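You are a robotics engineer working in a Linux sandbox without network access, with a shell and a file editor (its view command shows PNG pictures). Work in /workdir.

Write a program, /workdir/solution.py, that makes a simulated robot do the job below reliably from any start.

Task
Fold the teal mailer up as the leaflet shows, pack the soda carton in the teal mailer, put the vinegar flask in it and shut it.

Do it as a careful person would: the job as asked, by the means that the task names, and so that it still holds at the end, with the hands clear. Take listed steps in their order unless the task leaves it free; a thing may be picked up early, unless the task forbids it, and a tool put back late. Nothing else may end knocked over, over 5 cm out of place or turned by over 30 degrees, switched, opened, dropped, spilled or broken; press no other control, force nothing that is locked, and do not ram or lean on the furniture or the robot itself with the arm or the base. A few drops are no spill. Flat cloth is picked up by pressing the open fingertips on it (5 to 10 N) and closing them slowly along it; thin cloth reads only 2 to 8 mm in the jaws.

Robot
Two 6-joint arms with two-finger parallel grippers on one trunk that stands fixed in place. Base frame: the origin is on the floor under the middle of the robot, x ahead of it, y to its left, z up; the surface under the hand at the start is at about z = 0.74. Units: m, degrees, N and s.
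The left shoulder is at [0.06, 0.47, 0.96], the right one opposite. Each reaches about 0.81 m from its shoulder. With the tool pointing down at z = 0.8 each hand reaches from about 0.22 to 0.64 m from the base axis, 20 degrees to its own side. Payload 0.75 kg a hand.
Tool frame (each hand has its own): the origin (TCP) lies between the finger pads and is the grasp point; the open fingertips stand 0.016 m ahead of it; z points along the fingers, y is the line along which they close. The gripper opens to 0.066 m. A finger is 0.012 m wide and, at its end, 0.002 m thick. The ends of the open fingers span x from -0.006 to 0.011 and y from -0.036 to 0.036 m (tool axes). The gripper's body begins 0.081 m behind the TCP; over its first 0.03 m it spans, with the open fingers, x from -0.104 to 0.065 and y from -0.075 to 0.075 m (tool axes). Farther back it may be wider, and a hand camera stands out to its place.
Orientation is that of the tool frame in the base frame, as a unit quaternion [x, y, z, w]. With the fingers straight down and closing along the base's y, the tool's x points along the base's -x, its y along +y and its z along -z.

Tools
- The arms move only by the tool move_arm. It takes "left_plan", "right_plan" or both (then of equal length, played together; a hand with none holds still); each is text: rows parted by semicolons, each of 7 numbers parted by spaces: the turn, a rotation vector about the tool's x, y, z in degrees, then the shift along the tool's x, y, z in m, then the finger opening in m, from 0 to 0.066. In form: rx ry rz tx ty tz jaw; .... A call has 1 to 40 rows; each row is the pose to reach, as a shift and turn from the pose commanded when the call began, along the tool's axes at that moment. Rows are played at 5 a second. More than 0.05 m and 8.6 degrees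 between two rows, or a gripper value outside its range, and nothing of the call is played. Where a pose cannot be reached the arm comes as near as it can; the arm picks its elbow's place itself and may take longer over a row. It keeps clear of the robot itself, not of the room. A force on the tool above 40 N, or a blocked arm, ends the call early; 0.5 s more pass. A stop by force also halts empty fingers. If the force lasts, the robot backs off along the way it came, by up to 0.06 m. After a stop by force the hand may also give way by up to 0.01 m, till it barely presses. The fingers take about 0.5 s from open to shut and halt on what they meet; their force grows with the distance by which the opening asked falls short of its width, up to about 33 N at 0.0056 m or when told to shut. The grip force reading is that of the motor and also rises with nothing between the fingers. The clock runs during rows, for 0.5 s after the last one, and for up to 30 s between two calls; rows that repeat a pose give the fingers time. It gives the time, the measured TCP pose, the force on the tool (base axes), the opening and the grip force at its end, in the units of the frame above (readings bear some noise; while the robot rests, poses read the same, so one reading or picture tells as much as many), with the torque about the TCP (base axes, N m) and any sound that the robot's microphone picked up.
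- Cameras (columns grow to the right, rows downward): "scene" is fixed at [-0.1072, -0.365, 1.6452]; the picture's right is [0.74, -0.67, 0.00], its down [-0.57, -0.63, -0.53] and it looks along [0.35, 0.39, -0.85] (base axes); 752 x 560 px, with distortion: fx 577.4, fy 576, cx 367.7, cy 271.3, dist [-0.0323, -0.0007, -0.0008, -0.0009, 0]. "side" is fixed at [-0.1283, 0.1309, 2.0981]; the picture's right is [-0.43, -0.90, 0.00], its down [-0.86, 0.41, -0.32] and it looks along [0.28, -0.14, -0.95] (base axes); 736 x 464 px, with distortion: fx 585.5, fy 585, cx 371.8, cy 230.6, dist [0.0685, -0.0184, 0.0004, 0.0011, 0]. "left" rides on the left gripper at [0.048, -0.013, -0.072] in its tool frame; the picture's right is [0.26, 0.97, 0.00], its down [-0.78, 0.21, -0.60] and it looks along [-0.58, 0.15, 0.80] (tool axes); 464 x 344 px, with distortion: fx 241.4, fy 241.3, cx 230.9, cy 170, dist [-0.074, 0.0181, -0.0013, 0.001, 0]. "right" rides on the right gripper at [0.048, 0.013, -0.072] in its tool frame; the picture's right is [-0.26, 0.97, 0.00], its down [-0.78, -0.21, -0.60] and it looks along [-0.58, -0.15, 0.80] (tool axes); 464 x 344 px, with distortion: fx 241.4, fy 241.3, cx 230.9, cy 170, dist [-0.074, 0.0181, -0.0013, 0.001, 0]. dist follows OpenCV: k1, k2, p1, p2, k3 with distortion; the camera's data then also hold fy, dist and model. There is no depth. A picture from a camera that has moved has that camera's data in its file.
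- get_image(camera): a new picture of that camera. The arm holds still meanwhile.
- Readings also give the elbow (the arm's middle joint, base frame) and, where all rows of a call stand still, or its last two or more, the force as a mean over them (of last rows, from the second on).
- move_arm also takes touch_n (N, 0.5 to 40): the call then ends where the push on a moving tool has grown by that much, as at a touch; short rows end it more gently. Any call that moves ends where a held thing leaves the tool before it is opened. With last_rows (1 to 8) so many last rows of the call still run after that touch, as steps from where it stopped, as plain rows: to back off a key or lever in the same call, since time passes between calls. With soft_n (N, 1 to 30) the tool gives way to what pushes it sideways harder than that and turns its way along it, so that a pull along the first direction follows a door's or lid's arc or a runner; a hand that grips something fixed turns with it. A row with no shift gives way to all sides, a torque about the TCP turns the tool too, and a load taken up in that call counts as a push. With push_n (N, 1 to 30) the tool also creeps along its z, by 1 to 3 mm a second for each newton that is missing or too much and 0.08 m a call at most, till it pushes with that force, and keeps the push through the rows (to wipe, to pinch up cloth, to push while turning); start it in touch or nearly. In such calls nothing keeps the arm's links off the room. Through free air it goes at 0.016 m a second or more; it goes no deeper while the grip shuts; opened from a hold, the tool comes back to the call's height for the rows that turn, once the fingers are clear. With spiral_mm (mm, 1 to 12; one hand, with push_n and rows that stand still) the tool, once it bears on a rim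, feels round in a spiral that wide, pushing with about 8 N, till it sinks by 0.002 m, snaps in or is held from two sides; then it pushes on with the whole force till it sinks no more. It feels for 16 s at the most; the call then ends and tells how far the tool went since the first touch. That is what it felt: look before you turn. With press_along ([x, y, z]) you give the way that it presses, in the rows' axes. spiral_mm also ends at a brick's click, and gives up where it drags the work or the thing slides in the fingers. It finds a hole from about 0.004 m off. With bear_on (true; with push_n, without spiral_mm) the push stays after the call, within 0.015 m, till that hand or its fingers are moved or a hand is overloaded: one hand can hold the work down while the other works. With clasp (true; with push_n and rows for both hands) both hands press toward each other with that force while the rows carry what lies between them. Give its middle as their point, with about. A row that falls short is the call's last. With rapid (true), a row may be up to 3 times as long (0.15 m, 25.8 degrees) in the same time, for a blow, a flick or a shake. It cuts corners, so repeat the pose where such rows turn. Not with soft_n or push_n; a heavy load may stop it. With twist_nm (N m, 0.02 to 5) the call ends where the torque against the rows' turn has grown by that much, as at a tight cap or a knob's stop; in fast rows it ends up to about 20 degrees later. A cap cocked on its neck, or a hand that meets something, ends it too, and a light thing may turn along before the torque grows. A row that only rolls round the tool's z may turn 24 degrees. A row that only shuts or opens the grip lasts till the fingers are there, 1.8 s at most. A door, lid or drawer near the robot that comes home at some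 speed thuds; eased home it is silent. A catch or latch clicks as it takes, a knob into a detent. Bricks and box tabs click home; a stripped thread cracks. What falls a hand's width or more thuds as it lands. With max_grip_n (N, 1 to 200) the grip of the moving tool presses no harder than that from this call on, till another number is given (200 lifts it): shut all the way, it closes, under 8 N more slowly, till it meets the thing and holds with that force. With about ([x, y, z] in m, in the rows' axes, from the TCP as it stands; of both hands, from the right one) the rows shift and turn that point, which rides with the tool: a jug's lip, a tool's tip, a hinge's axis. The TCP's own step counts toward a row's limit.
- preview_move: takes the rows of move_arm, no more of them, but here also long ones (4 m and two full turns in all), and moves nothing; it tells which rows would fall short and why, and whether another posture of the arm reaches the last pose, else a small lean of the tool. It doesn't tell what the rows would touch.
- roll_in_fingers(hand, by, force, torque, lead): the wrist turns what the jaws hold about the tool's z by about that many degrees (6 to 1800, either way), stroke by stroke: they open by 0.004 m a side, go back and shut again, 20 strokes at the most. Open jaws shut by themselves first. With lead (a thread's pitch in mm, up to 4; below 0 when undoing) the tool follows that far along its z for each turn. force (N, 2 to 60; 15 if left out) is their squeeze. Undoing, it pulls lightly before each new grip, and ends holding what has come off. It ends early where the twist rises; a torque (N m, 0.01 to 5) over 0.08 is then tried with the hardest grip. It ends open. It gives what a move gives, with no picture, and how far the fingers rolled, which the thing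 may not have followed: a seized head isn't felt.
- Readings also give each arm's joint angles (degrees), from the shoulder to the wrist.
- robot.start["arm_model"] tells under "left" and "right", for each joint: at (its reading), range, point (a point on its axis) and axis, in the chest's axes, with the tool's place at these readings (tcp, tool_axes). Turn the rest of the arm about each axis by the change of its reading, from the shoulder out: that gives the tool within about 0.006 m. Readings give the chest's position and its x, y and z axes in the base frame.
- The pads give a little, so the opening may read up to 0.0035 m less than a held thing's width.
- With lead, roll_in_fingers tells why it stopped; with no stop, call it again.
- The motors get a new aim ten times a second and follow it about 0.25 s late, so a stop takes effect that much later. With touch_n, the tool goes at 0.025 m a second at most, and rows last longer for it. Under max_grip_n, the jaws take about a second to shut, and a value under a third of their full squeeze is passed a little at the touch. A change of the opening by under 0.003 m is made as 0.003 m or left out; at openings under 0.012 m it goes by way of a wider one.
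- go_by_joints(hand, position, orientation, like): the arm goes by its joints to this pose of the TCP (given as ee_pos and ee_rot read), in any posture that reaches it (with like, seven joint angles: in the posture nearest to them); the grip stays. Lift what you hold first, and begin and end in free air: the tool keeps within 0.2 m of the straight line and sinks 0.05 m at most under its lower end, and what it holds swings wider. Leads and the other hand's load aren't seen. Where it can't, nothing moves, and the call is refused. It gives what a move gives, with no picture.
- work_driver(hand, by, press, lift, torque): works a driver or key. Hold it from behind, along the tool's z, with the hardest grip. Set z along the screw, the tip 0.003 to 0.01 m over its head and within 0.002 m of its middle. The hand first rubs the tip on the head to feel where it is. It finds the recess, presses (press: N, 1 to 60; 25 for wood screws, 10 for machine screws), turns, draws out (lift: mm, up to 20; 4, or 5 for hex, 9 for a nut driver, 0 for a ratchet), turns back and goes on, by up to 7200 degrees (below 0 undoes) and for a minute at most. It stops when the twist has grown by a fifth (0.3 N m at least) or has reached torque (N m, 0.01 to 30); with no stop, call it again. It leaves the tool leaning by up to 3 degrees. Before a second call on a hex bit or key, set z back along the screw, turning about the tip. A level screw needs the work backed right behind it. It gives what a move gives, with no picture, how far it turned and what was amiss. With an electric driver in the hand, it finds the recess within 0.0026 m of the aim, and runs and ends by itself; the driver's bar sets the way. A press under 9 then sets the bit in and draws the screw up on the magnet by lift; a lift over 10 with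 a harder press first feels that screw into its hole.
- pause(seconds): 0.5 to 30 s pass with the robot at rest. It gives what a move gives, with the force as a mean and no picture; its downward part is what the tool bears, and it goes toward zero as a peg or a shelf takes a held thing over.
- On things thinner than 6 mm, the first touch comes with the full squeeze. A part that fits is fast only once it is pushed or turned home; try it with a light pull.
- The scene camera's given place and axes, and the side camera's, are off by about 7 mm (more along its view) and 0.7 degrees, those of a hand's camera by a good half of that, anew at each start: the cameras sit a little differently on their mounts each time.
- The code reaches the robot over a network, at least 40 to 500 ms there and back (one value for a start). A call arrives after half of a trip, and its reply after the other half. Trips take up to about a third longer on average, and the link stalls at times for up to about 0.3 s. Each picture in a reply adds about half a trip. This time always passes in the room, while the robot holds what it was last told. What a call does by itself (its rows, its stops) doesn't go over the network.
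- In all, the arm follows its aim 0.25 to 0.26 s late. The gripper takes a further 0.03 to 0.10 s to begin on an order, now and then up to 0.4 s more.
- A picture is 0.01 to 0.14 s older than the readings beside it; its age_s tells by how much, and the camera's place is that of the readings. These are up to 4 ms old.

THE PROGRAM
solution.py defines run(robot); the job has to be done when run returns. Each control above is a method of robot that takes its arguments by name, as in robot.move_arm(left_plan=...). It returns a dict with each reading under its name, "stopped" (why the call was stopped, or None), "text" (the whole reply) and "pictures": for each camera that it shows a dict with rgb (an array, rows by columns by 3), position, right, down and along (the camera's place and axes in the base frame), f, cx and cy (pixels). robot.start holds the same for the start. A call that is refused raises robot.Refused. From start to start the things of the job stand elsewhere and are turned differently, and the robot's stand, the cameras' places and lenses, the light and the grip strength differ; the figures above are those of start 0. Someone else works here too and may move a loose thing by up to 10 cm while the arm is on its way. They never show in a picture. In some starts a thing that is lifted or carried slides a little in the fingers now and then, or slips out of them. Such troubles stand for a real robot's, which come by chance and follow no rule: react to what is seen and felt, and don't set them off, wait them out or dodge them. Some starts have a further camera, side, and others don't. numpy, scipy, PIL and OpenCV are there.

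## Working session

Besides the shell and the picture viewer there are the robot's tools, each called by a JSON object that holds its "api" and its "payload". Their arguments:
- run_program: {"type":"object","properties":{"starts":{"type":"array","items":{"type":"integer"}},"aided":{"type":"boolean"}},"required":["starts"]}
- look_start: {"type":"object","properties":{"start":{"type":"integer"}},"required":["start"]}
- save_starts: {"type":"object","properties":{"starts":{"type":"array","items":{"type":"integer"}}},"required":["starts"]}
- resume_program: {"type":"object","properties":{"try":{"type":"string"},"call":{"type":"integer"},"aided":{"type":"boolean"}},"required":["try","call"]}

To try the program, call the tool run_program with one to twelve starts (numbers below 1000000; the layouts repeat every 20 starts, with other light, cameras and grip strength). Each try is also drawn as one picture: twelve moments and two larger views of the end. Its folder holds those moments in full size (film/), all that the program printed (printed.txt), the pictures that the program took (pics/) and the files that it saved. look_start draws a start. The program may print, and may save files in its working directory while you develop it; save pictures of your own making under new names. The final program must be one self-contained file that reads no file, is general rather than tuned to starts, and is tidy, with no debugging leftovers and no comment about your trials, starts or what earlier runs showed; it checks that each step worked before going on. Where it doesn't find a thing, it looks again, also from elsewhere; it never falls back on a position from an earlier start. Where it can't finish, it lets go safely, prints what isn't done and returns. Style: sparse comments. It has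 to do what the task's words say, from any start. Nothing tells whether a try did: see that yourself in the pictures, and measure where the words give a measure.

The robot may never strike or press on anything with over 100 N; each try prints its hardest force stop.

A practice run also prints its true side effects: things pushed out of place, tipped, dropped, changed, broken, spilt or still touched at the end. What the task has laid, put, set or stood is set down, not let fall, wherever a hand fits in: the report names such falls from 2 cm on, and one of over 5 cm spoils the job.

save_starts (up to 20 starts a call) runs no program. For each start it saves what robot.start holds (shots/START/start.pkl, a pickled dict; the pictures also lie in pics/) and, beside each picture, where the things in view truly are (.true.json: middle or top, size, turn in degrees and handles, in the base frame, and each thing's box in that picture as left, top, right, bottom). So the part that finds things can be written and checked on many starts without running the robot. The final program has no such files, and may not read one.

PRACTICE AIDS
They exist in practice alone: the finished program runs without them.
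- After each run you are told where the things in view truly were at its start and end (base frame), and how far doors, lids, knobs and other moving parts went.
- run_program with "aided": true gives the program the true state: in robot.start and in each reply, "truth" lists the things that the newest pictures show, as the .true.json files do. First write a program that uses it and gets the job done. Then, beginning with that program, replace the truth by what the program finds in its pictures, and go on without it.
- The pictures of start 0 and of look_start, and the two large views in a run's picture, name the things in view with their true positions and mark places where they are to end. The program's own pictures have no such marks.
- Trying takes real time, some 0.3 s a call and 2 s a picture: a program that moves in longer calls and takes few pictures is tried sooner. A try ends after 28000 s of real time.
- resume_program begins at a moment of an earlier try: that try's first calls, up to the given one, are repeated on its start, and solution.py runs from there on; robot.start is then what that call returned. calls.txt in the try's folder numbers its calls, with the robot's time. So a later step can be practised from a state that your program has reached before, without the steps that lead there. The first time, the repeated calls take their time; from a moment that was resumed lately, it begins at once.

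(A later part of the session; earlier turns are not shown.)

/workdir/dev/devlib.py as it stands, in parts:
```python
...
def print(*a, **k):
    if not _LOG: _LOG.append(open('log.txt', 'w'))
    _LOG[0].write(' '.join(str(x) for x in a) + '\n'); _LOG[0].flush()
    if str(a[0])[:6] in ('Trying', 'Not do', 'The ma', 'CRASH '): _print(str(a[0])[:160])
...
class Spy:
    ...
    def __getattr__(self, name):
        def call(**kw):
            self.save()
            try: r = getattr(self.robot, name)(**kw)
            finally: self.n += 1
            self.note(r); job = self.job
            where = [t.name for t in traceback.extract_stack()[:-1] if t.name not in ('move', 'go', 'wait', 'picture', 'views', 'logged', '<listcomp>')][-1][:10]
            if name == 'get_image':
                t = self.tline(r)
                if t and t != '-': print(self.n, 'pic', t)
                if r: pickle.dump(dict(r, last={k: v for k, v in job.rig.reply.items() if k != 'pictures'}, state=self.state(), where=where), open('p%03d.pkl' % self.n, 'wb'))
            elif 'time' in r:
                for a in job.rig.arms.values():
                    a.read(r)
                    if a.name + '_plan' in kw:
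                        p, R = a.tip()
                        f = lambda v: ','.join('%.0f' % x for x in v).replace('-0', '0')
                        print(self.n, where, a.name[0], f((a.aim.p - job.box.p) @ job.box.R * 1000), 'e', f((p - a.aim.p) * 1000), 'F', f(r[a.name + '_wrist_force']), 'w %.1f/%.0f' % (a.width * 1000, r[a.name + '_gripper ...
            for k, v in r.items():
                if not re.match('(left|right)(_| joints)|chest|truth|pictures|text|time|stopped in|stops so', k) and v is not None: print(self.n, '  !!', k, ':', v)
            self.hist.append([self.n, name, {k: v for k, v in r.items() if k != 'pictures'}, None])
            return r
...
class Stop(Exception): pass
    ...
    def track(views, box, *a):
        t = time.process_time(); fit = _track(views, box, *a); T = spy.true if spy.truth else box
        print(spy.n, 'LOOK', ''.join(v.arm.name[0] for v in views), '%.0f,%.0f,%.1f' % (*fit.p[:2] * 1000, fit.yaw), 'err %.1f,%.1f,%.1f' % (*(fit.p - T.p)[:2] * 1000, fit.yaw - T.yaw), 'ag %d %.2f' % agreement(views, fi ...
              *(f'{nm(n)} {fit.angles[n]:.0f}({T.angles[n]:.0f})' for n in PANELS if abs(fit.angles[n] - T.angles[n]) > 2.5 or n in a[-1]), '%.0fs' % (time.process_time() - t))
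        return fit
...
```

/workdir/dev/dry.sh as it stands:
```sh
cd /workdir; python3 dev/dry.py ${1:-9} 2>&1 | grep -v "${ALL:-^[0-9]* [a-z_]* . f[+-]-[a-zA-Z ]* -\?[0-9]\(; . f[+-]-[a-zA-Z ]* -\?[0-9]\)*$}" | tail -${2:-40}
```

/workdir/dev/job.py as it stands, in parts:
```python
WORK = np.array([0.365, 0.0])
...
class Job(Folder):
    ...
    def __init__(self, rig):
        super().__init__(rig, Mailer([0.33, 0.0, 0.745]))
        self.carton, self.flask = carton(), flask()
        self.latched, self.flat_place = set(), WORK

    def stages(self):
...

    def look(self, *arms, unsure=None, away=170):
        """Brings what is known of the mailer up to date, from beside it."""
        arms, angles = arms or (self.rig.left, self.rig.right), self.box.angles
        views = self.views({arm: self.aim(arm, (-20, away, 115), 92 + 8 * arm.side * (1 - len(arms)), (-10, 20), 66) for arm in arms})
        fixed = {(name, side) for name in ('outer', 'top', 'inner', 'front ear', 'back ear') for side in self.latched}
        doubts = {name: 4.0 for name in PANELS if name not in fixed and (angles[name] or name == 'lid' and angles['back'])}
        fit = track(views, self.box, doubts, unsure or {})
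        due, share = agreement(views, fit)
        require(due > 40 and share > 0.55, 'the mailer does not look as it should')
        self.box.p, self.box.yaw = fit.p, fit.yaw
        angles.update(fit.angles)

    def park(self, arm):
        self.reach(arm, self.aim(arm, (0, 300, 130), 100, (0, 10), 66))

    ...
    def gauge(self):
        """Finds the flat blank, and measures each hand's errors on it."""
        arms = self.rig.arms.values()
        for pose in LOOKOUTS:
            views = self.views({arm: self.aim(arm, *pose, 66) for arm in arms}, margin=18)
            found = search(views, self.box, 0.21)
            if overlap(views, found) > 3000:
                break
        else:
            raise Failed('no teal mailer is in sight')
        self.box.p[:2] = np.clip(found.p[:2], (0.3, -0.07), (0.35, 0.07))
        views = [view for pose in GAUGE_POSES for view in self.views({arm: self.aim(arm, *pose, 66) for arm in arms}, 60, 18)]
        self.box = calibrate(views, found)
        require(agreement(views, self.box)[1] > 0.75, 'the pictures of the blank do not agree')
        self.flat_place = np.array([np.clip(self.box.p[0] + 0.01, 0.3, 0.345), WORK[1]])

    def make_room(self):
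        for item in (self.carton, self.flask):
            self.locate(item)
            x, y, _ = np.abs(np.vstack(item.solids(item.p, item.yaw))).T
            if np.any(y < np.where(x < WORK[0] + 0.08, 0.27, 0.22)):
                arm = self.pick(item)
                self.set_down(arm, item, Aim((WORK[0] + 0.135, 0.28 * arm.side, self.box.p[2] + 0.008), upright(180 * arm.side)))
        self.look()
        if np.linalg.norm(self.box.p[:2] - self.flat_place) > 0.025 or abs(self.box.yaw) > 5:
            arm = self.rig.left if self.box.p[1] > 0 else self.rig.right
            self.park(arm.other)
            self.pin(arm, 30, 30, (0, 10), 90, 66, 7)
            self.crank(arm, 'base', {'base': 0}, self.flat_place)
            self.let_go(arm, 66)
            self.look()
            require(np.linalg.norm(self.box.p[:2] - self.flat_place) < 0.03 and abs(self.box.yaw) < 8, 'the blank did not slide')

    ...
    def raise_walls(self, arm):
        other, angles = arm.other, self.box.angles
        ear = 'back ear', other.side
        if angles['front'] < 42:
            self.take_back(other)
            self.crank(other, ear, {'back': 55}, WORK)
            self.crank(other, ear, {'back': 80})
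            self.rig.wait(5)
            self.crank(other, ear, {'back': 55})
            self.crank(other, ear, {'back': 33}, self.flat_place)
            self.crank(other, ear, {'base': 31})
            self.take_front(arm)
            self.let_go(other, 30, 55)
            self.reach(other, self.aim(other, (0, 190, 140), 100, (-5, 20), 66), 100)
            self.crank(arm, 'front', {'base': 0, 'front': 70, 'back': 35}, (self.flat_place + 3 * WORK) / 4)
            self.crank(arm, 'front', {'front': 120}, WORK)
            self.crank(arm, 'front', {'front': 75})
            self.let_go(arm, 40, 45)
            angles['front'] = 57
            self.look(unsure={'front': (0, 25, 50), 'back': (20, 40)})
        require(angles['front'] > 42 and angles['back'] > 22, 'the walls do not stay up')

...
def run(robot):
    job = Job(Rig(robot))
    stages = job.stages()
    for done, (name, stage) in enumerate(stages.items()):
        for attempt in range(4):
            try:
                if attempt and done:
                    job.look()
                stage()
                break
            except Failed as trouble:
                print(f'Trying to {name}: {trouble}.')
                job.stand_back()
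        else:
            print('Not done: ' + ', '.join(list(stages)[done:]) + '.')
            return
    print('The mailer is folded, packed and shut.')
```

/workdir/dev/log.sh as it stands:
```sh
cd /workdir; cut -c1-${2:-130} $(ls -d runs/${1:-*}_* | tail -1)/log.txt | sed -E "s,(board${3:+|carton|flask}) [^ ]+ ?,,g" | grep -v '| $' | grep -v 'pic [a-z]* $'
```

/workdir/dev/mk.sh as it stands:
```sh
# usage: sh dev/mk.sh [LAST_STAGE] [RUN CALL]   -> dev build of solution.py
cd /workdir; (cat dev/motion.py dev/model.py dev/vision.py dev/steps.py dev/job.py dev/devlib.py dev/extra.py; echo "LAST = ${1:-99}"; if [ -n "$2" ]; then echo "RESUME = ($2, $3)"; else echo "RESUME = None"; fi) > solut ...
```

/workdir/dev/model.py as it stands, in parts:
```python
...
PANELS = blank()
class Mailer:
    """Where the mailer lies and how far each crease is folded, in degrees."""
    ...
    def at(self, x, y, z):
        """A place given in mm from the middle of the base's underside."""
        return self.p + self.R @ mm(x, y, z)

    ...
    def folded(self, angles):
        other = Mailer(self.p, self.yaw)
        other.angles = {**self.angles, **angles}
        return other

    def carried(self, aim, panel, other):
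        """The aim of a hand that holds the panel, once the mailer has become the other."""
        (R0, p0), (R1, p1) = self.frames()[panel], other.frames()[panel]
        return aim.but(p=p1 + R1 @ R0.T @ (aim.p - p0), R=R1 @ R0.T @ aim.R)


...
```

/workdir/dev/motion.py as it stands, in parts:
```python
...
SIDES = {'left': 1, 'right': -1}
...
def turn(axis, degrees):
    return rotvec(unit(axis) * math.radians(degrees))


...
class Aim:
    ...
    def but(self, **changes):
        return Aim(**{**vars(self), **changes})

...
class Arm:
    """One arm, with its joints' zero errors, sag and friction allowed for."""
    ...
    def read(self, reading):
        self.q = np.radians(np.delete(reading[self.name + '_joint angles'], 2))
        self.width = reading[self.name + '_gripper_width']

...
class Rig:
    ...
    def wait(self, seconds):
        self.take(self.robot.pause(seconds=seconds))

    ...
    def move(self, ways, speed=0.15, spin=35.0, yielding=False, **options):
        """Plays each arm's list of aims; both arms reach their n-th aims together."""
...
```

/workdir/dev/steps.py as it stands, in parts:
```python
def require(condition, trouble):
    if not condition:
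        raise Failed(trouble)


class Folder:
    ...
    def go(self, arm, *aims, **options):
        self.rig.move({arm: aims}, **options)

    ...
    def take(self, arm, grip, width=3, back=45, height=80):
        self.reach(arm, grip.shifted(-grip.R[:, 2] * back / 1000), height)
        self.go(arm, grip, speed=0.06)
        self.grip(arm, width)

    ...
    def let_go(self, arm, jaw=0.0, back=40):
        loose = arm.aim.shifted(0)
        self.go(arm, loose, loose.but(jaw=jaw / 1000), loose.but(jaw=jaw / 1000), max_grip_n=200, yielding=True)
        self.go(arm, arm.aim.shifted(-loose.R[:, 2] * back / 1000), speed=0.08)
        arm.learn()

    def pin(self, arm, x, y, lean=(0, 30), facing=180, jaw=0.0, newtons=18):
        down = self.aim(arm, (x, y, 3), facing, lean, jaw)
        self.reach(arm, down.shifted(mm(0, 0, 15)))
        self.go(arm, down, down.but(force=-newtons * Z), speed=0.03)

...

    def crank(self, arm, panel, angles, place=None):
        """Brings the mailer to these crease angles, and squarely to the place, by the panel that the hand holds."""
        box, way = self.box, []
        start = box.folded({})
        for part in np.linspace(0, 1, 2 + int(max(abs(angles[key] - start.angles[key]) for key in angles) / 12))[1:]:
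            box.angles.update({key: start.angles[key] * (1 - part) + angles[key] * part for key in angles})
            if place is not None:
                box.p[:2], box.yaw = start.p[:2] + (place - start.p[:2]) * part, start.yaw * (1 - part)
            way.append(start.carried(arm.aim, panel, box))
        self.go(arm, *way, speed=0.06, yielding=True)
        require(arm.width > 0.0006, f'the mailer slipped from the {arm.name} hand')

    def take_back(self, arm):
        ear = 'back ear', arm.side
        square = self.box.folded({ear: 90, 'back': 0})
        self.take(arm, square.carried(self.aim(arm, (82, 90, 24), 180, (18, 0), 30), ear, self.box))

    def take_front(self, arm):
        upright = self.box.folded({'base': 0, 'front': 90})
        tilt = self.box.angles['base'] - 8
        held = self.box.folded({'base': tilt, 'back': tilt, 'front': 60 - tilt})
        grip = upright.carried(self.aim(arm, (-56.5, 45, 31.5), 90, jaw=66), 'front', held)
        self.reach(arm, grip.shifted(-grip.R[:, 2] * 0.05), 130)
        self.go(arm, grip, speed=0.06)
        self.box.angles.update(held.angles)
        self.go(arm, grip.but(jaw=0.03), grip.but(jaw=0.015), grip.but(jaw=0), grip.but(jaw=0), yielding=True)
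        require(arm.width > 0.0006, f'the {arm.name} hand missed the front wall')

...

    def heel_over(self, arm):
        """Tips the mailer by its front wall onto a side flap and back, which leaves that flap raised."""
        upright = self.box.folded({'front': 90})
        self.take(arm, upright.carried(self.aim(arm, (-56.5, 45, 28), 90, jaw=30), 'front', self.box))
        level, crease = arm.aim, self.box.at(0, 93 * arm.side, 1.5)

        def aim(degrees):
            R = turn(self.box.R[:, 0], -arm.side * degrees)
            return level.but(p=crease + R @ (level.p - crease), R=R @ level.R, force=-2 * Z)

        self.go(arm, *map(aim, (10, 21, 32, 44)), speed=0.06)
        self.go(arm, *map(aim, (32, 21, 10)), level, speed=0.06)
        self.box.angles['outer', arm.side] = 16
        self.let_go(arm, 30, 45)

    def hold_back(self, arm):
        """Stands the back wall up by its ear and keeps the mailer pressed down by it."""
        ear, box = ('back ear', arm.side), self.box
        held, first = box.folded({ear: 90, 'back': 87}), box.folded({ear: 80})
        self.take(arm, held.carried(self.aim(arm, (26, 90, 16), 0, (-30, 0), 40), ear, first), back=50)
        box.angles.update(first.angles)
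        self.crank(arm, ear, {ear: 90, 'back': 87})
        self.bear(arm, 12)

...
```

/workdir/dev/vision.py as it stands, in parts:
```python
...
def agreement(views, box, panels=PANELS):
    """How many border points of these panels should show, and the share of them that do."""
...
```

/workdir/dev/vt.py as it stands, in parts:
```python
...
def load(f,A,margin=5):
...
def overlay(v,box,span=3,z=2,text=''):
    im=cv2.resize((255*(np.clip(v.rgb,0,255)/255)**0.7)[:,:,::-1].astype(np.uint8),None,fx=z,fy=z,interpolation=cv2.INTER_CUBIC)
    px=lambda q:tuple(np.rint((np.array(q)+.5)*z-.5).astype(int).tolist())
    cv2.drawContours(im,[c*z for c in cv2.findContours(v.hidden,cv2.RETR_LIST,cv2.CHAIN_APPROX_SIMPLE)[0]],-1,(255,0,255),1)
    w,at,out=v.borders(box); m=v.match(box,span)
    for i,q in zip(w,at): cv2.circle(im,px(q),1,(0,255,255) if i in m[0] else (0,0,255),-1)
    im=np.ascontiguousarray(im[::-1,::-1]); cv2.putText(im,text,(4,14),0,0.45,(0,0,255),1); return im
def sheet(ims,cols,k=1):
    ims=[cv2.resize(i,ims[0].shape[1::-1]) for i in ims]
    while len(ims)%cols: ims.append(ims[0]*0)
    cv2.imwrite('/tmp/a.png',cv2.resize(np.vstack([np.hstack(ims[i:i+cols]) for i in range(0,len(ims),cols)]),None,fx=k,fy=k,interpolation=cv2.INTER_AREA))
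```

```bash
cd /workdir; grep -v ' e [-0-9]' $(ls -d runs/* | tail -1)/log.txt | grep -v ' pic ' | cut -c1-200 | head -120
```

```text
== 0 find the mailer after call 0 t 0.0
2   !! taken : 
3   !! taken : 
5   !! taken : 
6   !! taken : 
8   !! taken : 
9   !! taken : 
11   !! taken : 
12   !! taken : 
14   !! taken : 
15   !! taken : 
17   !! taken : 
18   !! taken : 
20   !! taken : 
21   !! taken : 
23   !! taken : 
24   !! taken : 
26   !! taken : 
27   !! taken : 
29   !! taken : 
30   !! taken : 
30 CAL [339.7 -20.2 749.5] err [-2.2 -0.2  0.5] -0.2 ag 3598 0.78 min 0.65 [-0.9 -0.4  0.3  2.   0.8 -3.9] [ 5.4  1.  -6.4] [-0.6  0.1 -0.4  1.   1.7  0.2] [ 4.   1.  -2.9]
== 1 make room for folding after call 30 t 35.2
32   !! taken : 
34   !! taken : 
36   !! taken : 
37   !! taken : 
37 LOOK lr 339,-20,-0.1 err -2.5,-0.2,-0.1 ag 665 0.81 0s
== 2 fold the left back ear after call 37 t 50.4
41   !! taken : 
41 LOOK l 340,-19,-0.2 err -2.5,-0.2,-0.1 ag 277 0.77 Lbe -0(0) 1s
47   !! taken : 
47 LOOK l 341,-19,-0.2 err -2.3,-0.3,-0.1 ag 268 0.81 Lbe 33(33) 1s
52   !! taken : 
52 LOOK l 340,-19,-0.2 err -2.6,-0.3,-0.2 ag 281 0.86 Lbe 88(88) 1s
56   !! taken : 
56 LOOK r 340,-18,-0.3 err -2.3,0.4,-0.1 ag 349 0.86 0s
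== 3 fold the right back ear after call 56 t 101.8
60   !! taken : 
60 LOOK r 342,-20,-0.3 err -2.0,0.3,-0.2 ag 282 0.84 Rbe -0(0) 1s
66   !! taken : 
66 LOOK r 341,-20,-0.2 err -2.3,0.6,-0.2 ag 267 0.85 Rbe 34(34) 1s
71   !! taken : 
71 LOOK r 341,-20,-0.2 err -2.5,0.6,-0.2 ag 287 0.86 Rbe 85(85) 1s
75   !! taken : 
75 LOOK l 341,-22,-0.2 err -2.4,-0.6,-0.2 ag 350 0.90 0s
== 4 raise the back and front walls after call 75 t 153.7
Trying to raise the back and front walls: the left hand missed the front wall.
93   !! taken : 
94   !! taken : 
94 LOOK lr 334,1,1.2 err -3.0,-0.0,-0.2 ag 617 0.77 BASE 15(0) FRONT 36(1) BACK 16(0) 0s
== 4 raise the back and front walls after call 94 t 191.1
Trying to raise the back and front walls: the left hand missed the front wall.
112   !! taken : 
113   !! taken : 
113 LOOK lr 339,-1,0.7 err -2.4,-0.1,-0.1 ag 653 0.84 FRONT 35(1) 1s
== 4 raise the back and front walls after call 113 t 228.3
Trying to raise the back and front walls: the left hand missed the front wall.
131   !! taken : 
132   !! taken : 
132 LOOK lr 337,-0,0.5 err -2.8,0.0,-0.2 ag 625 0.76 BASE 16(0) FRONT 37(1) BACK 17(0) 0s
== 4 raise the back and front walls after call 132 t 267.7
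Trying to raise the back and front walls: the left hand missed the front wall.
Not done: raise the back and front walls, fold the front wall and its left ear, roll in the left wall, fold the right front ear, roll in the right wall, pack the soda carton, put the vinegar flask in,
```

```bash
cd /workdir; sed -i "s/|text|time|stopped in|stops so/|text|time|taken|stopped in|stops so/" dev/devlib.py; sh dev/log.sh '*' 150 1 | grep -v taken | awk '$1>=76 && $1<=95'; python3 dev/mont.py last 3 1 'p093' 'p094' 'p112' 'p113' 'p036' 'p037'
```

```text
78 grip r 82,-91,24 e 1,1,0 F 6,4,4 w 2.0/23 | Rbe 86
79 crank r 53,-91,35 e 3,-1,3 F 1,1,5 w 2.0/23 | Rbe 87 BACK 14 tilt 3 box 339,-3,2.0
80 crank r 39,-91,31 e 2,2,4 F 1,2,4 w 2.0/23 | Rbe 88 tilt 0 box 323,-2,2.0
82 crank r 53,-91,35 e 2,0,3 F -2,0,-6 w 2.0/23 | BACK 0 Lo 1 LID 8 tilt 11 box 326,-6,3.0
83 crank r 66,-91,34 e 4,0,3 F -6,-7,3 w 2.0/23 | Rbe 87 LID 13 tilt 15 box 321,-5,3.0
84 crank r 81,-91,25 e -2,3,4 F -12,-8,7 w 2.0/23 | Rbe 86 Lo 0 LID 12 tilt 12 box 337,5,-1.0
85 reach l -88,45,115 e -1,0,1 F 0,-2,4 w 66.0/0 | FRONT 1 box 338,1,1.5
86 take_front l -63,45,72 e 0,2,0 F -2,4,3 w 66.0/0 | box 338,2,1.5
90 let_go r 80,-87,30 e 3,-4,-4 F -13,-11,1 w 21.8/0 | Rbe 85 LID 0 TUCK 1 tilt 0 box 337,1,1.5
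94 LOOK lr 334,1,1.2 err -3.0,-0.0,-0.2 ag 617 0.77 BASE 15(0) FRONT 36(1) BACK 16(0) 0s
```

View /tmp/a.png

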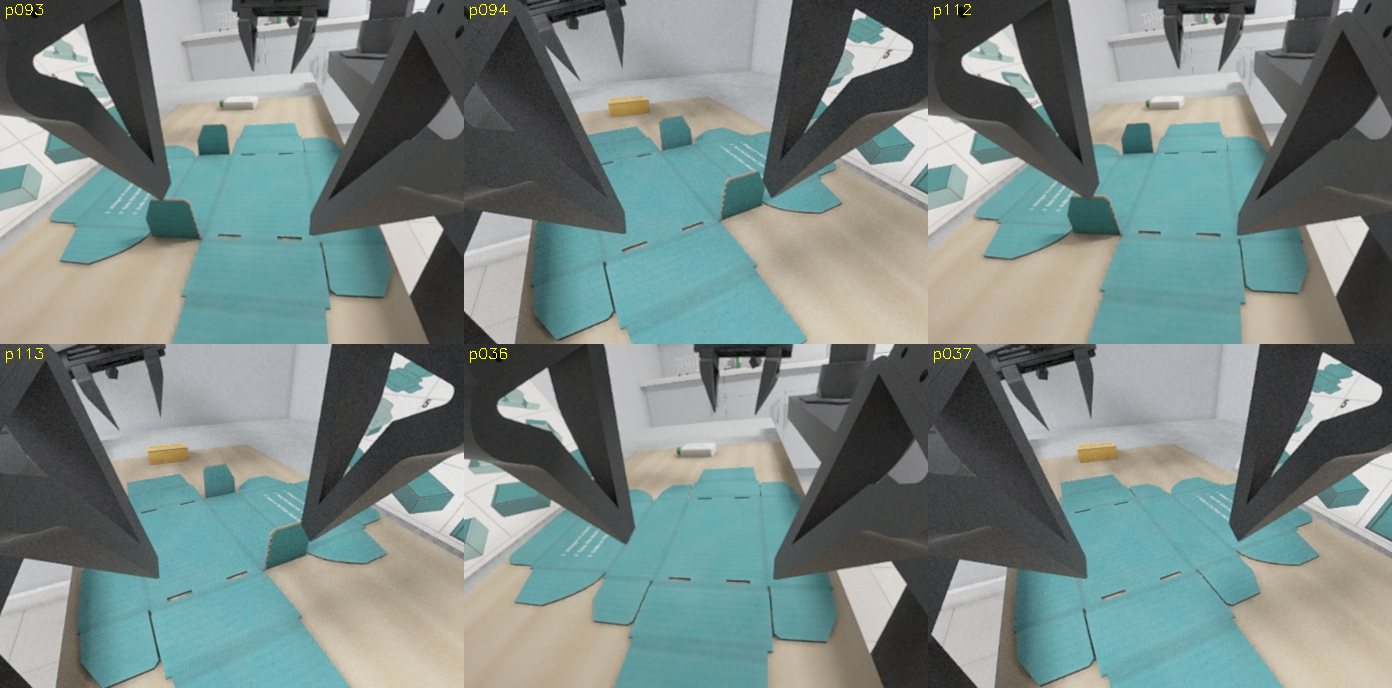

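```bash
cd /workdir; grep -v taken runs/045_start2/log.txt | cut -c1-150 | awk '($1>=38 && $1<=56) || ($1>=76 && $1<=92)'; grep -h -m3 ' crank \| grip' runs/02[2-4]*/log.txt | head; python3 - <<'E'
import pickle,glob
for n in (22,27,37,44):
    H=pickle.load(open(glob.glob('runs/%03d_*/hist.pkl'%n)[0],'rb'))
    print(n,max(max(h[2].get('left_gripper_force',0),h[2].get('right_gripper_force',0)) for h in H if isinstance(h[2],dict)) if isinstance(H[0][2],dict) and 'time' in H[0][2] else [type(x) for x in H[0]])
E
```

```text
38 reach r 42,-15,18 e -1,0,0 F 1,1,3 w 0.0/18 | 
39 pin r 42,-15,3 e -1,1,0 F 0,0,18 w 0.0/18 | box 343,-19,0.0
40 look l -20,170,115 e -2,1,-3 F 0,2,1 w 66.0/0 | 
41 LOOK l 340,-19,-0.2 err -2.5,-0.2,-0.1 ag 277 0.77 Lbe -0(0) 1s
42 reach l 78,130,18 e 2,0,3 F 1,-2,3 w 44.6/0 | 
43 pry l 78,121,3 e 2,-1,2 F -8,17,6 w 46.2/4 | 
44 pry l 78,90,51 e 2,-2,3 F -7,14,9 w 45.2/1 | Lbe 68
45 pry l 78,102,71 e 2,-1,1 F 10,-11,-3 w 44.6/0 | Lbe 33
46 look l -20,170,115 e 3,-1,1 F 6,-7,-3 w 63.7/0 | 
47 LOOK l 341,-19,-0.2 err -2.3,-0.3,-0.1 ag 268 0.81 Lbe 33(33) 1s
48 reach l 82,158,40 e -1,0,0 F 1,-2,4 w 0.0/19 | 
49 back_ear l 82,53,11 e 2,3,-1 F -6,7,4 w 0.0/18 | Lbe 172
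50 back_ear l 82,136,67 e 3,-1,1 F 9,-7,-4 w 0.0/18 | Lbe 88
51 look l -20,170,115 e 1,2,1 F 7,-8,-2 w 66.0/0 | 
52 LOOK l 340,-19,-0.2 err -2.6,-0.3,-0.2 ag 281 0.86 Lbe 88(88) 1s
53 let_go r 41,-16,3 e -1,2,1 F 2,2,1 w 0.0/18 | box 343,-18,0.0
54 let_go r 41,-36,38 e 2,0,-1 F 8,6,-6 w 0.0/18 | box 342,-19,0.0
55 look r -20,-170,115 e 0,1,-1 F 6,7,-2 w 65.7/0 | box 343,-19,0.0
56 LOOK r 340,-18,-0.3 err -2.3,0.4,-0.1 ag 349 0.86 0s
76 reach r 96,-94,67 e -1,-2,-2 F -4,-3,2 w 29.0/0 | 
77 take r 82,-91,24 e 1,0,1 F 2,1,3 w 29.0/0 | 
78 grip r 82,-91,24 e 1,1,0 F 6,4,4 w 2.0/23 | Rbe 86
79 crank r 53,-91,35 e 3,-1,3 F 1,1,5 w 2.0/23 | Rbe 87 BACK 14 tilt 3 box 339,-3,2.0
80 crank r 39,-91,31 e 2,2,4 F 1,2,4 w 2.0/23 | Rbe 88 tilt 0 box 323,-2,2.0
82 crank r 53,-91,35 e 2,0,3 F -2,0,-6 w 2.0/23 | BACK 0 Lo 1 LID 8 tilt 11 box 326,-6,3.0
83 crank r 66,-91,34 e 4,0,3 F -6,-7,3 w 2.0/23 | Rbe 87 LID 13 tilt 15 box 321,-5,3.0
84 crank r 81,-91,25 e -2,3,4 F -12,-8,7 w 2.0/23 | Rbe 86 Lo 0 LID 12 tilt 12 box 337,5,-1.0
85 reach l -88,45,115 e -1,0,1 F 0,-2,4 w 66.0/0 | FRONT 1 box 338,1,1.5
86 take_front l -63,45,72 e 0,2,0 F -2,4,3 w 66.0/0 | box 338,2,1.5
87 take_front l -63,45,72 e 0,1,-2 F 0,-1,3 w 0.0/18 | 
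88 let_go l -62,46,70 e 1,2,0 F -1,2,-1 w 0.0/18 | 
89 let_go l -90,46,117 e 4,3,-3 F 0,0,-5 w 0.0/18 | 
90 let_go r 80,-87,30 e 3,-4,-4 F -13,-11,1 w 21.8/0 | Rbe 85 LID 0 TUCK 1 tilt 0 box 337,1,1.5
91 let_go r 95,-91,83 e 4,-5,-8 F -1,0,-5 w 21.8/0 | 
92 look l -20,170,115 e 3,2,0 F 6,-8,-3 w 66.0/0 | 
92 look r -20,-170,115 e 4,-3,-5 F 6,6,-1 w 63.7/0 | 
22 33.5
27 33.7
37 33.3
44 2.0
```

```bash
cd /workdir; python3 - <<'E'
import pickle,glob
s=pickle.load(open('shots/2/start.pkl','rb'))
print([k for k in s]); print(s['text'][:1500])
for n in (2,3,4,5,6,22,27,37):
    try:
        d=glob.glob('runs/%03d_*'%n)[0]
        H=pickle.load(open(d+'/hist.pkl','rb'))
        print(d,sorted({(a[0],round(h[2][a+'_gripper_width']*1000),round(h[2][a+'_gripper_force'])) for h in H if isinstance(h[2],dict) and 'left_gripper_width' in h[2] for a in ('left','right') if h[2][a+'_gripper_width']<0.004}))
    except Exception as e: print(n,e)
E
ls runs; head -c 600 runs/002_*/calls.txt
```

```text
['stopped', 'text', 'time', 'left_ee_pos', 'left_ee_rot', 'left_wrist_force', 'left_moment', 'left_gripper_width', 'left_gripper_force', 'left_joint angles', 'left_elbow', 'right_ee_pos', 'right_ee_rot', 'right_wrist_force', 'right_moment', 'right_gripper_width', 'right_gripper_force', 'right_joint angles', 'right_elbow', 'chest position', 'chest axes', 'pictures', 'arm_model']
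time: 0.0
left_ee_pos: [0.3241, 0.1423, 1.0159]
left_ee_rot: [0.002, 1.0, 0.008, -0.007]
left_wrist_force: [-0.1, -0.4, 0.0]
left_moment: [-0.01, 0.04, -0.04]
left_gripper_width: 0.066
left_gripper_force: 0.0
left_joint angles: [51.1, 13.1, 0.0, 81.3, 0.1, 86.9, 50.9]
left_elbow: [0.1391, 0.3718, 1.2391]
right_ee_pos: [0.3785, -0.1739, 0.9754]
right_ee_rot: [-0.003, 1.0, -0.007, -0.008]
right_wrist_force: [-0.3, -0.1, 0.2]
right_moment: [-0.04, 0.0, -0.05]
right_gripper_width: 0.066
right_gripper_force: 0.0
right_joint angles: [42.9, 17.0, 0.0, 83.5, 0.0, 80.8, 42.5]
right_elbow: [0.166, -0.3719, 1.23]
chest position: [0.0, 0.0002, 0.96]
chest axes: [[1.0, -0.0004, 0.0], [0.0004, 1.0, 0.0], [0.0, 0.0, 1.0]]
2 [Errno 2] No such file or directory: 'runs/002_start1/hist.pkl'
3 [Errno 2] No such file or directory: 'runs/003_start1/hist.pkl'
4 [Errno 2] No such file or directory: 'runs/004_start1/hist.pkl'
5 [Errno 2] No such file or directory: 'runs/005_start9/hist.pkl'
6 [Errno 2] No such file or directory: 'runs/006_start9/hist.pkl'
runs/022_start9 [('l', 0, 26), ('l', 2, 33), ('l', 2, 34), ('l', 3, 33), ('r', 0, 25), ('r', 0, 26), ('r', 2, 33)]
runs/027_start9 [('l', 0, 23), ('l', 0, 24), ('l', 0, 25), ('l', 0, 26), ('l', 2, 30), ('l', 2, 31), ('l', 2, 32), ('l', 2, 33), ('r', 0, 25), ('r', 0, 26), ('r', 2, 32), ('r', 2, 33), ('r', 2, 34)]
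runs/037_start9 []
002_start1
003_start1
004_start1
005_start9
006_start9
007_start9
008_start9
009_start9
010_start9
011_start9
012_start9
013_start9
014_start9
015_start9
016_start9
017_start9
018_start9
019_start9
020_start9
021_start9
022_start9
023_start9
024_start9
025_start9
026_start9
027_start9
028_start9
029_start9
030_start9
031_start9
032_start9
033_start9
034_start9
035_start9
036_start9
037_start9
038_start9
039_start9
040_start9
041_start9
042_start9
043_start9
044_start9
045_start2
1 1.7 s move_arm
2 1.9 s get_image
3 3.0 s move_arm
4 3.3 s get_image
5 4.7 s move_arm
6 5.0 s get_image
7 7.3 s move_arm
8 7.5 s get_image
9 9.5 s move_arm
10 9.7 s get_image
11 11.6 s move_arm
12 12.7 s move_arm
13 15.5 s move_arm
14 15.7 s get_image
15 16.2 s get_image
16 17.9 s move_arm
```

```bash
cd /workdir; grep -n "taken" dev/devlib.py | cut -c1-80; cat > /tmp/c.py <<'E'
exec(open('/workdir/dev/vt.py').read())
def arms_of(f):
    st=pickle.load(open('/workdir/shots/9/start.pkl','rb')); A={n:Arm(n,st) for n in SIDES}
    for n,d in pickle.load(open(f,'rb'))['state']['arms'].items():
        A[n].zero,A[n].mount,A[n].camera=d['zero'],d['mount'],d['camera']
    return A
R='/workdir/runs/045_start2/'
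A=arms_of(R+'p036.pkl'); box=Mailer([0.3397,-0.0202,0.7495],-0.2)
ims=[]
for n in (5,8,12,18):
    v,b=load(R+'p%03d.pkl'%n,A,18); ims.append(overlay(v,box,3,2,'%d %.2f'%agreement([v],box)))
sheet(ims,2,0.8)
E
python3 /tmp/c.py
```

```text
62:                if not re.match('(left|right)(_| joints)|chest|truth|pictures
```

View /tmp/a.png

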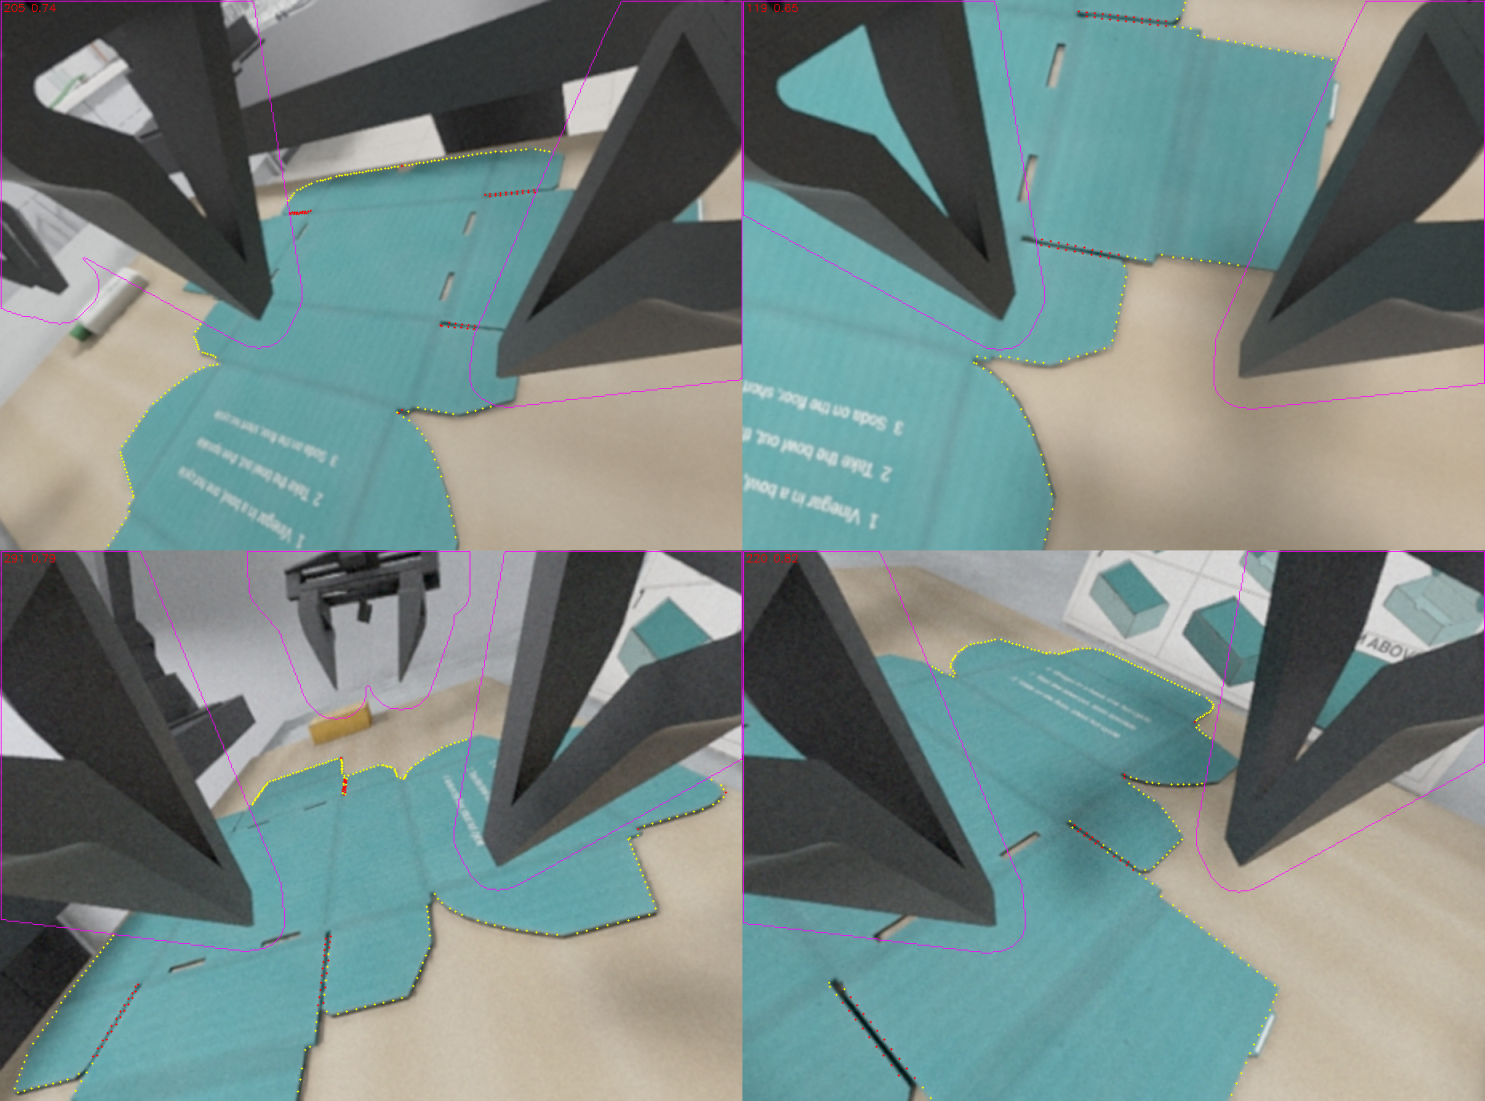

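```bash
cd /workdir; python3 - <<'E'
import re
s=open('dev/steps.py').read()
a=s.index("    def crank("); b=s.index("    def take_back")
s=s[:a]+'''    def crank(self, holds, angles, place=None):
        """Brings the mailer to these crease angles, and squarely to the place, by the panels that the hands hold."""
        box, ways = self.box, {arm: [] for arm in holds}
        start = box.folded({})
        for part in np.linspace(0, 1, 2 + int(max(abs(angles[key] - start.angles[key]) for key in angles) / 12))[1:]:
            box.angles.update({key: start.angles[key] * (1 - part) + angles[key] * part for key in angles})
            if place is not None:
                box.p[:2], box.yaw = start.p[:2] + (place - start.p[:2]) * part, start.yaw * (1 - part)
            for arm, panel in holds.items():
                ways[arm].append(start.carried(arm.aim, panel, box))
        self.rig.move(ways, speed=0.06, yielding=True)
        require(all(arm.width > 0.0006 for arm in holds), 'the mailer slipped from the fingers')

'''+s[b:]
a=s.index("    def heel_over("); b=s.index("    def hold_back")
s=s[:a]+'''    def heel_over(self, arm):
        """With the far side flap pinned, tips the mailer onto it and back, which leaves that flap raised."""
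        standing = self.box.folded({'front': 90})
        self.take(arm, standing.carried(self.aim(arm, (-56.5, 25, 32), 90, (0, 27), 30), 'front', self.box))
        level, crease = arm.aim, self.box.at(0, -93 * arm.side, 1.5)

        def aim(degrees):
            R = turn(self.box.R[:, 0], arm.side * degrees)
            return level.but(p=crease + R @ (level.p - crease), R=R @ level.R)

        self.box.angles['outer', -arm.side] = 18
        self.go(arm, *map(aim, (11, 23, 35, 46, 46, 35, 23, 11)), level, speed=0.06, yielding=True)
        self.let_go(arm, 30, 45)

'''+s[b:]
s=s.replace("self.crank(arm, ear, {ear: 90, 'back': 87})","self.crank({arm: ear}, {ear: 90, 'back': 87})")
s=s.replace("upright = self.box.folded","standing = self.box.folded").replace("upright.carried","standing.carried")
open('dev/steps.py','w').write(s)

s=open('dev/job.py').read()
s=re.sub(r", unsure=\{[^{}]*\}","",s); s=re.sub(r"unsure=\{[^{}]*\}(, )?","",s)
s=re.sub(r"self\.crank\((\w+), ([\w']+), ",r"self.crank({\1: \2}, ",s)
s=s.replace("def look(self, *arms, unsure=None, away=170):","def look(self, *arms, away=170):")
s=s.replace("        fit = track(views, self.box, doubts, unsure or {})\n","""        changes = {name: angles[name] - self.before[name] for name in PANELS if name not in fixed}
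        unsure = {name: angles[name] - np.linspace(0, change, 2 + int(abs(change) / 22))[1:]
                  for name, change in changes.items() if abs(change) > 8}
        fit = track(views, self.box, doubts, unsure)
""")
s=s.replace("        self.latched, self.flat_place = set(), WORK\n","        self.latched, self.flat_place, self.before = set(), WORK, {}\n")
s=s.replace("        for attempt in range(4):\n","        job.before = dict(job.box.angles)\n        for attempt in range(4):\n")
s=s.replace("""            self.take_back(other)
            self.crank({other: ear}, {'back': 55}, WORK)
            self.crank({other: ear}, {'back': 80})
            self.rig.wait(5)
            self.crank({other: ear}, {'back': 55})
            self.crank({other: ear}, {'back': 33}, self.flat_place)
""","""            self.take_back(other)
            if angles['back'] < 25:
                ears = {arm: ('back ear', arm.side), other: ear}
                self.take_back(arm)
                self.crank(ears, {'back': 55}, WORK)
                self.crank(ears, {'back': 78})
                self.rig.wait(3)
                self.crank(ears, {'back': 55})
                self.crank(ears, {'back': 35}, self.flat_place)
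                self.let_go(arm, 30, 55)
                self.look(arm)
""")
s=s.replace("self.crank({other: ear}, {'base': 31})","self.crank({other: ear}, {'base': min(angles['back'] - 2, 33)}, self.flat_place)")
s=s.replace("""            self.park(arm.other)
            self.look(arm)
            self.heel_over(arm)
            self.look()
""","""            self.pin(arm, 0, 180, (0, 22), 0, newtons=12)
            self.look(arm.other)
            self.heel_over(arm.other)
            self.let_go(arm, 0, 70)
            self.look()
""")
s=s.replace("agreement(views, self.box)[1] > 0.75","agreement(views, self.box)[1] > 0.62")
open('dev/job.py','w').write(s)
s=open('dev/steps.py').read()
s=s.replace("held = self.box.folded({'base': tilt, 'back': tilt, 'front': 60 - tilt})","held = self.box.folded({'base': tilt, 'back': self.box.angles['back'] - 8, 'front': 60 - tilt})")
open('dev/steps.py','w').write(s)
E
sh dev/mk.sh; sh dev/dry.sh 0 60; grep -n "def take_front" -A12 dev/steps.py; grep -n "take_front\|def take_front" -A10 dev/old/steps*.py | head -40
```

```text
35 pin l rail-back earL 7
70 crank l rail-plate 6; l f+-front -1; l f--front -1
77 pin r rail-back earR 8
Trying to roll in the left wall: the left hand cannot reach [0.4 0.2 0.8] [  34.   25.  116.   38.   30. -177.].
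Trying to roll in the left wall: the left hand cannot reach [0.4 0.2 0.8] [  34.   25.  116.   38.   30. -177.].
Trying to roll in the left wall: the left hand cannot reach [0.4 0.2 0.8] [  34.   25.  116.   38.   30. -177.].
Trying to roll in the left wall: the left hand cannot reach [0.4 0.2 0.8] [  34.   25.  116.   38.   30. -177.].
Not done: roll in the left wall, fold the right front ear, roll in the right wall, pack the soda carton, put the vinegar flask in, fold the left wing, fold the 
dry ok 314 s 111 calls
92:    def take_front(self, arm):
93-        standing = self.box.folded({'base': 0, 'front': 90})
94-        tilt = self.box.angles['base'] - 8
95-        held = self.box.folded({'base': tilt, 'back': self.box.angles['back'] - 8, 'front': 60 - tilt})
96-        grip = standing.carried(self.aim(arm, (-56.5, 45, 31.5), 90, jaw=66), 'front', held)
97-        self.reach(arm, grip.shifted(-grip.R[:, 2] * 0.05), 130)
98-        self.go(arm, grip, speed=0.06)
99-        self.box.angles.update(held.angles)
100-        self.go(arm, grip.but(jaw=0.03), grip.but(jaw=0.015), grip.but(jaw=0), grip.but(jaw=0), yielding=True)
101-        require(arm.width > 0.0006, f'the {arm.name} hand missed the front wall')
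102-
103-    def front_wall(self, arm):
104-        def aim(degrees, radius, push=0.0):
77:    def take_front(self, arm):
78-        upright = self.box.folded({'base': 0, 'front': 90})
79-        tilt = self.box.angles['base'] - 8
80-        held = self.box.folded({'base': tilt, 'back': tilt, 'front': 60 - tilt})
81-        grip = upright.carried(self.aim(arm, (-56.5, 45, 31.5), 90, jaw=66), 'front', held)
82-        self.reach(arm, grip.shifted(-grip.R[:, 2] * 0.05), 130)
83-        self.go(arm, grip, speed=0.06)
84-        self.box.angles.update(held.angles)
85-        self.go(arm, grip.but(jaw=0.03), grip.but(jaw=0.015), grip.but(jaw=0), grip.but(jaw=0))
86-
87-    def front_wall(self, arm):
```

```bash
cd /workdir; sed -i "s/self.pin(arm, 0, 180, (0, 22), 0, newtons=12)/self.pin(arm, -10, 180, (0, 22), newtons=12)/" dev/job.py; sh dev/mk.sh; sh dev/dry.sh 0 60; sh dev/mk.sh 99 45 75
```

```text
35 pin l rail-back earL 7
70 crank l rail-plate 6; l f+-front -1; l f--front -1
77 pin r rail-back earR 8
Trying to roll in the left wall: the right hand cannot reach [0.3 0.  0.9].
122 steady l rail-wingL 4; l f+-outerL 0; l f+-topL -1; l f+-innerL 1; l f--outerL 0; l f--topL -1; l f--innerL 1
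Trying to roll in the right wall: the left hand cannot reach [ 0.3 -0.   0.9].
173 steady r rail-wingR 7; r f+-outerR 0; r f+-topR -1; r f+-innerR 1; r f--outerR 0; r f--topR -1; r f--innerR 1
231 crank left JOINTS q5min 16 q3min 59 margins [115.  32.  46.  38.  53. 105.]
233 crank left JOINTS q5min 17 q3min 102 margins [115.  42.  65.  40.  79. 106.]
The mailer is folded, packed and shut.
dry ok 715 s 244 calls
```

```bash
cd /workdir; python3 - <<'E'
s=open('dev/steps.py').read()
s=s.replace("self.aim(arm, (-56.5, 25, 32), 90, (0, 27), 30)","self.aim(arm, (-56.5, 55, 33), 90, (0, 38), 30)").replace("(11, 23, 35, 46, 46, 35, 23, 11)","(11, 22, 33, 44, 44, 33, 22, 11)")
s=s.replace("def pin(self, arm, x, y, lean=(0, 30)","def pin(self, arm, x, y, lean=(0, 24)")
open('dev/steps.py','w').write(s)
s=open('dev/job.py').read()
s=s.replace("{'base': 0, 'front': 70, 'back': 35}, (self.flat_place + 3 * WORK) / 4)","{'base': 0, 'front': 88, 'back': 35}, WORK)")
s=s.replace("self.pin(arm, -10, 180, (0, 22), newtons=12)","self.pin(arm, -10, 180, newtons=12)")
open('dev/job.py','w').write(s)
E
sh dev/mk.sh; sh dev/dry.sh 0 60; sh dev/mk.sh 99 45 75
```

```text
77 pin r rail-back earR 8
123 steady l rail-wingL 4; l f+-outerL 0; l f+-topL -1; l f+-innerL 1; l f--outerL 0; l f--topL -1; l f--innerL 1
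175 steady r rail-wingR 7; r f+-outerR 0; r f+-topR -1; r f+-innerR 1; r f--outerR 0; r f--topR -1; r f--innerR 1
233 crank left JOINTS q5min 16 q3min 59 margins [115.  32.  46.  38.  53. 105.]
235 crank left JOINTS q5min 17 q3min 102 margins [115.  42.  65.  40.  79. 106.]
The mailer is folded, packed and shut.
dry ok 727 s 246 calls
```

{"api": "run_program", "payload": {"starts": [2], "aided": true}}

```text
start 2: the program ran to its end; ended at 67 s after 37 calls; force stops 0; side effects: none; picture: runs/046_start2/film.png
truly, at the start (base frame, m): teal mailer middle [0.342, -0.02, 0.75], turned -90.0 degrees; soda carton middle [0.39, 0.328, 0.764], turned -5.0 degrees; teal mailer inside top [0.346, -0.02, 0.752], turned -90.0 degrees; vinegar flask middle [0.429, -0.343, 0.761], turned -8.0 degrees; teal mailer right wall top middle [0.342, -0.176, 0.75], turned to -0.0 degrees (shut 90.0, open 0.0); teal mailer right inner wall middle [0.342, -0.208, 0.75], turned to -0.0 degrees (shut 90.0, open 0.0); teal mailer right outer wall middle [0.342, -0.143, 0.75], turned to 0.0 degrees (shut 90.0, open 0.0); teal mailer right back ear middle [0.427, -0.135, 0.75], turned to 0.0 degrees (shut 90.0, open 0.0); teal mailer right front ear middle [0.257, -0.135, 0.75], turned to -0.0 degrees (shut 90.0, open 0.0); teal mailer left wall top middle [0.342, 0.136, 0.75], turned to -0.0 degrees (shut 90.0, open 0.0); teal mailer left inner wall middle [0.342, 0.168, 0.75], turned to -0.0 degrees (shut 90.0, open 0.0); teal mailer right lid wing middle [0.513, -0.124, 0.75], turned to 0.0 degrees (shut 90.0, open 0.0); teal mailer left outer wall middle [0.342, 0.103, 0.75], turned to 0.0 degrees (shut 90.0, open 0.0); teal mailer left front ear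 middle [0.257, 0.095, 0.75], turned to -0.0 degrees (shut 90.0, open 0.0); teal mailer back wall middle [0.428, -0.02, 0.75], turned to -0.0 degrees (shut 90.0, open 0.0); cleaning kit board middle [0.42, -0.02, 0.744], turned -90.0 degrees
truly, at the end (base frame, m): teal mailer middle [0.342, -0.02, 0.75], turned -90.0 degrees; soda carton middle [0.39, 0.328, 0.764], turned -5.0 degrees; teal mailer inside top [0.346, -0.02, 0.752], turned -90.0 degrees; vinegar flask middle [0.429, -0.343, 0.761], turned -8.0 degrees; teal mailer right back ear middle [0.427, -0.135, 0.75], turned to 0.0 degrees (shut 90.0, open 0.0); teal mailer right lid wing middle [0.513, -0.124, 0.75], turned to 0.0 degrees (shut 90.0, open 0.0); teal mailer back wall middle [0.428, -0.02, 0.75], turned to -0.0 degrees (shut 90.0, open 0.0); cleaning kit board middle [0.42, -0.02, 0.744], turned -90.0 degrees; teal mailer right outer wall middle [0.342, -0.143, 0.75], turned to 0.0 degrees (shut 90.0, open 0.0); teal mailer lid middle [0.512, -0.02, 0.75], turned to -0.0 degrees (shut 90.0, open 0.0); teal mailer right wall top middle [0.342, -0.176, 0.75], turned to -0.0 degrees (shut 90.0, open 0.0); teal mailer right inner wall middle [0.342, -0.208, 0.75], turned to -0.0 degrees (shut 90.0, open 0.0); teal mailer left inner wall middle [0.342, 0.168, 0.75], turned to -0.0 degrees (shut 90.0, open 0.0); teal mailer left wall top middle [0.342, 0.136, 0.75], turned to -0.0 degrees (shut 90.0, open 0.0); teal mailer tuck flap middle [0.593, -0.02, 0.75], turned to 0.0 degrees (shut 90.0, open 0.0); teal mailer left outer wall middle [0.342, 0.103, 0.75], turned to 0.0 degrees (shut 90.0, open 0.0)
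truly, parts that move: teal mailer right wall top turns from 90 (shut) to 0 (open) degrees: -0 at the start, -0 to -0 on the way, -0 at the end; teal mailer right inner wall turns from 90 (shut) to 0 (open) degrees: -0 at the start, -0 to -0 on the way, -0 at the end; teal mailer right outer wall turns from 90 (shut) to 0 (open) degrees: 0 at the start, 0 to 0 on the way, 0 at the end; teal mailer right back ear turns from 90 (shut) to 0 (open) degrees: 0 at the start, 0 to 0 on the way, 0 at the end; teal mailer right front ear turns from 90 (shut) to 0 (open) degrees: -0 at the start, -0 to -0 on the way, -0 at the end; teal mailer left wall top turns from 90 (shut) to 0 (open) degrees: -0 at the start, -0 to -0 on the way, -0 at the end; teal mailer left inner wall turns from 90 (shut) to 0 (open) degrees: -0 at the start, -0 to -0 on the way, -0 at the end; teal mailer right lid wing turns from 90 (shut) to 0 (open) degrees: 0 at the start, 0 to 0 on the way, 0 at the end
Trying to raise the back and front walls: the right hand missed its hold.
Trying to raise the back and front walls: the right hand missed its hold.
Trying to raise the back and front walls: the right hand missed its hold.
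Trying to raise the back and front walls: the right hand missed its hold.
Not done: raise the back and front walls, fold the front wall and its left ear, roll in the left wall, fold the right front ear, roll in the right wall, pack th
```

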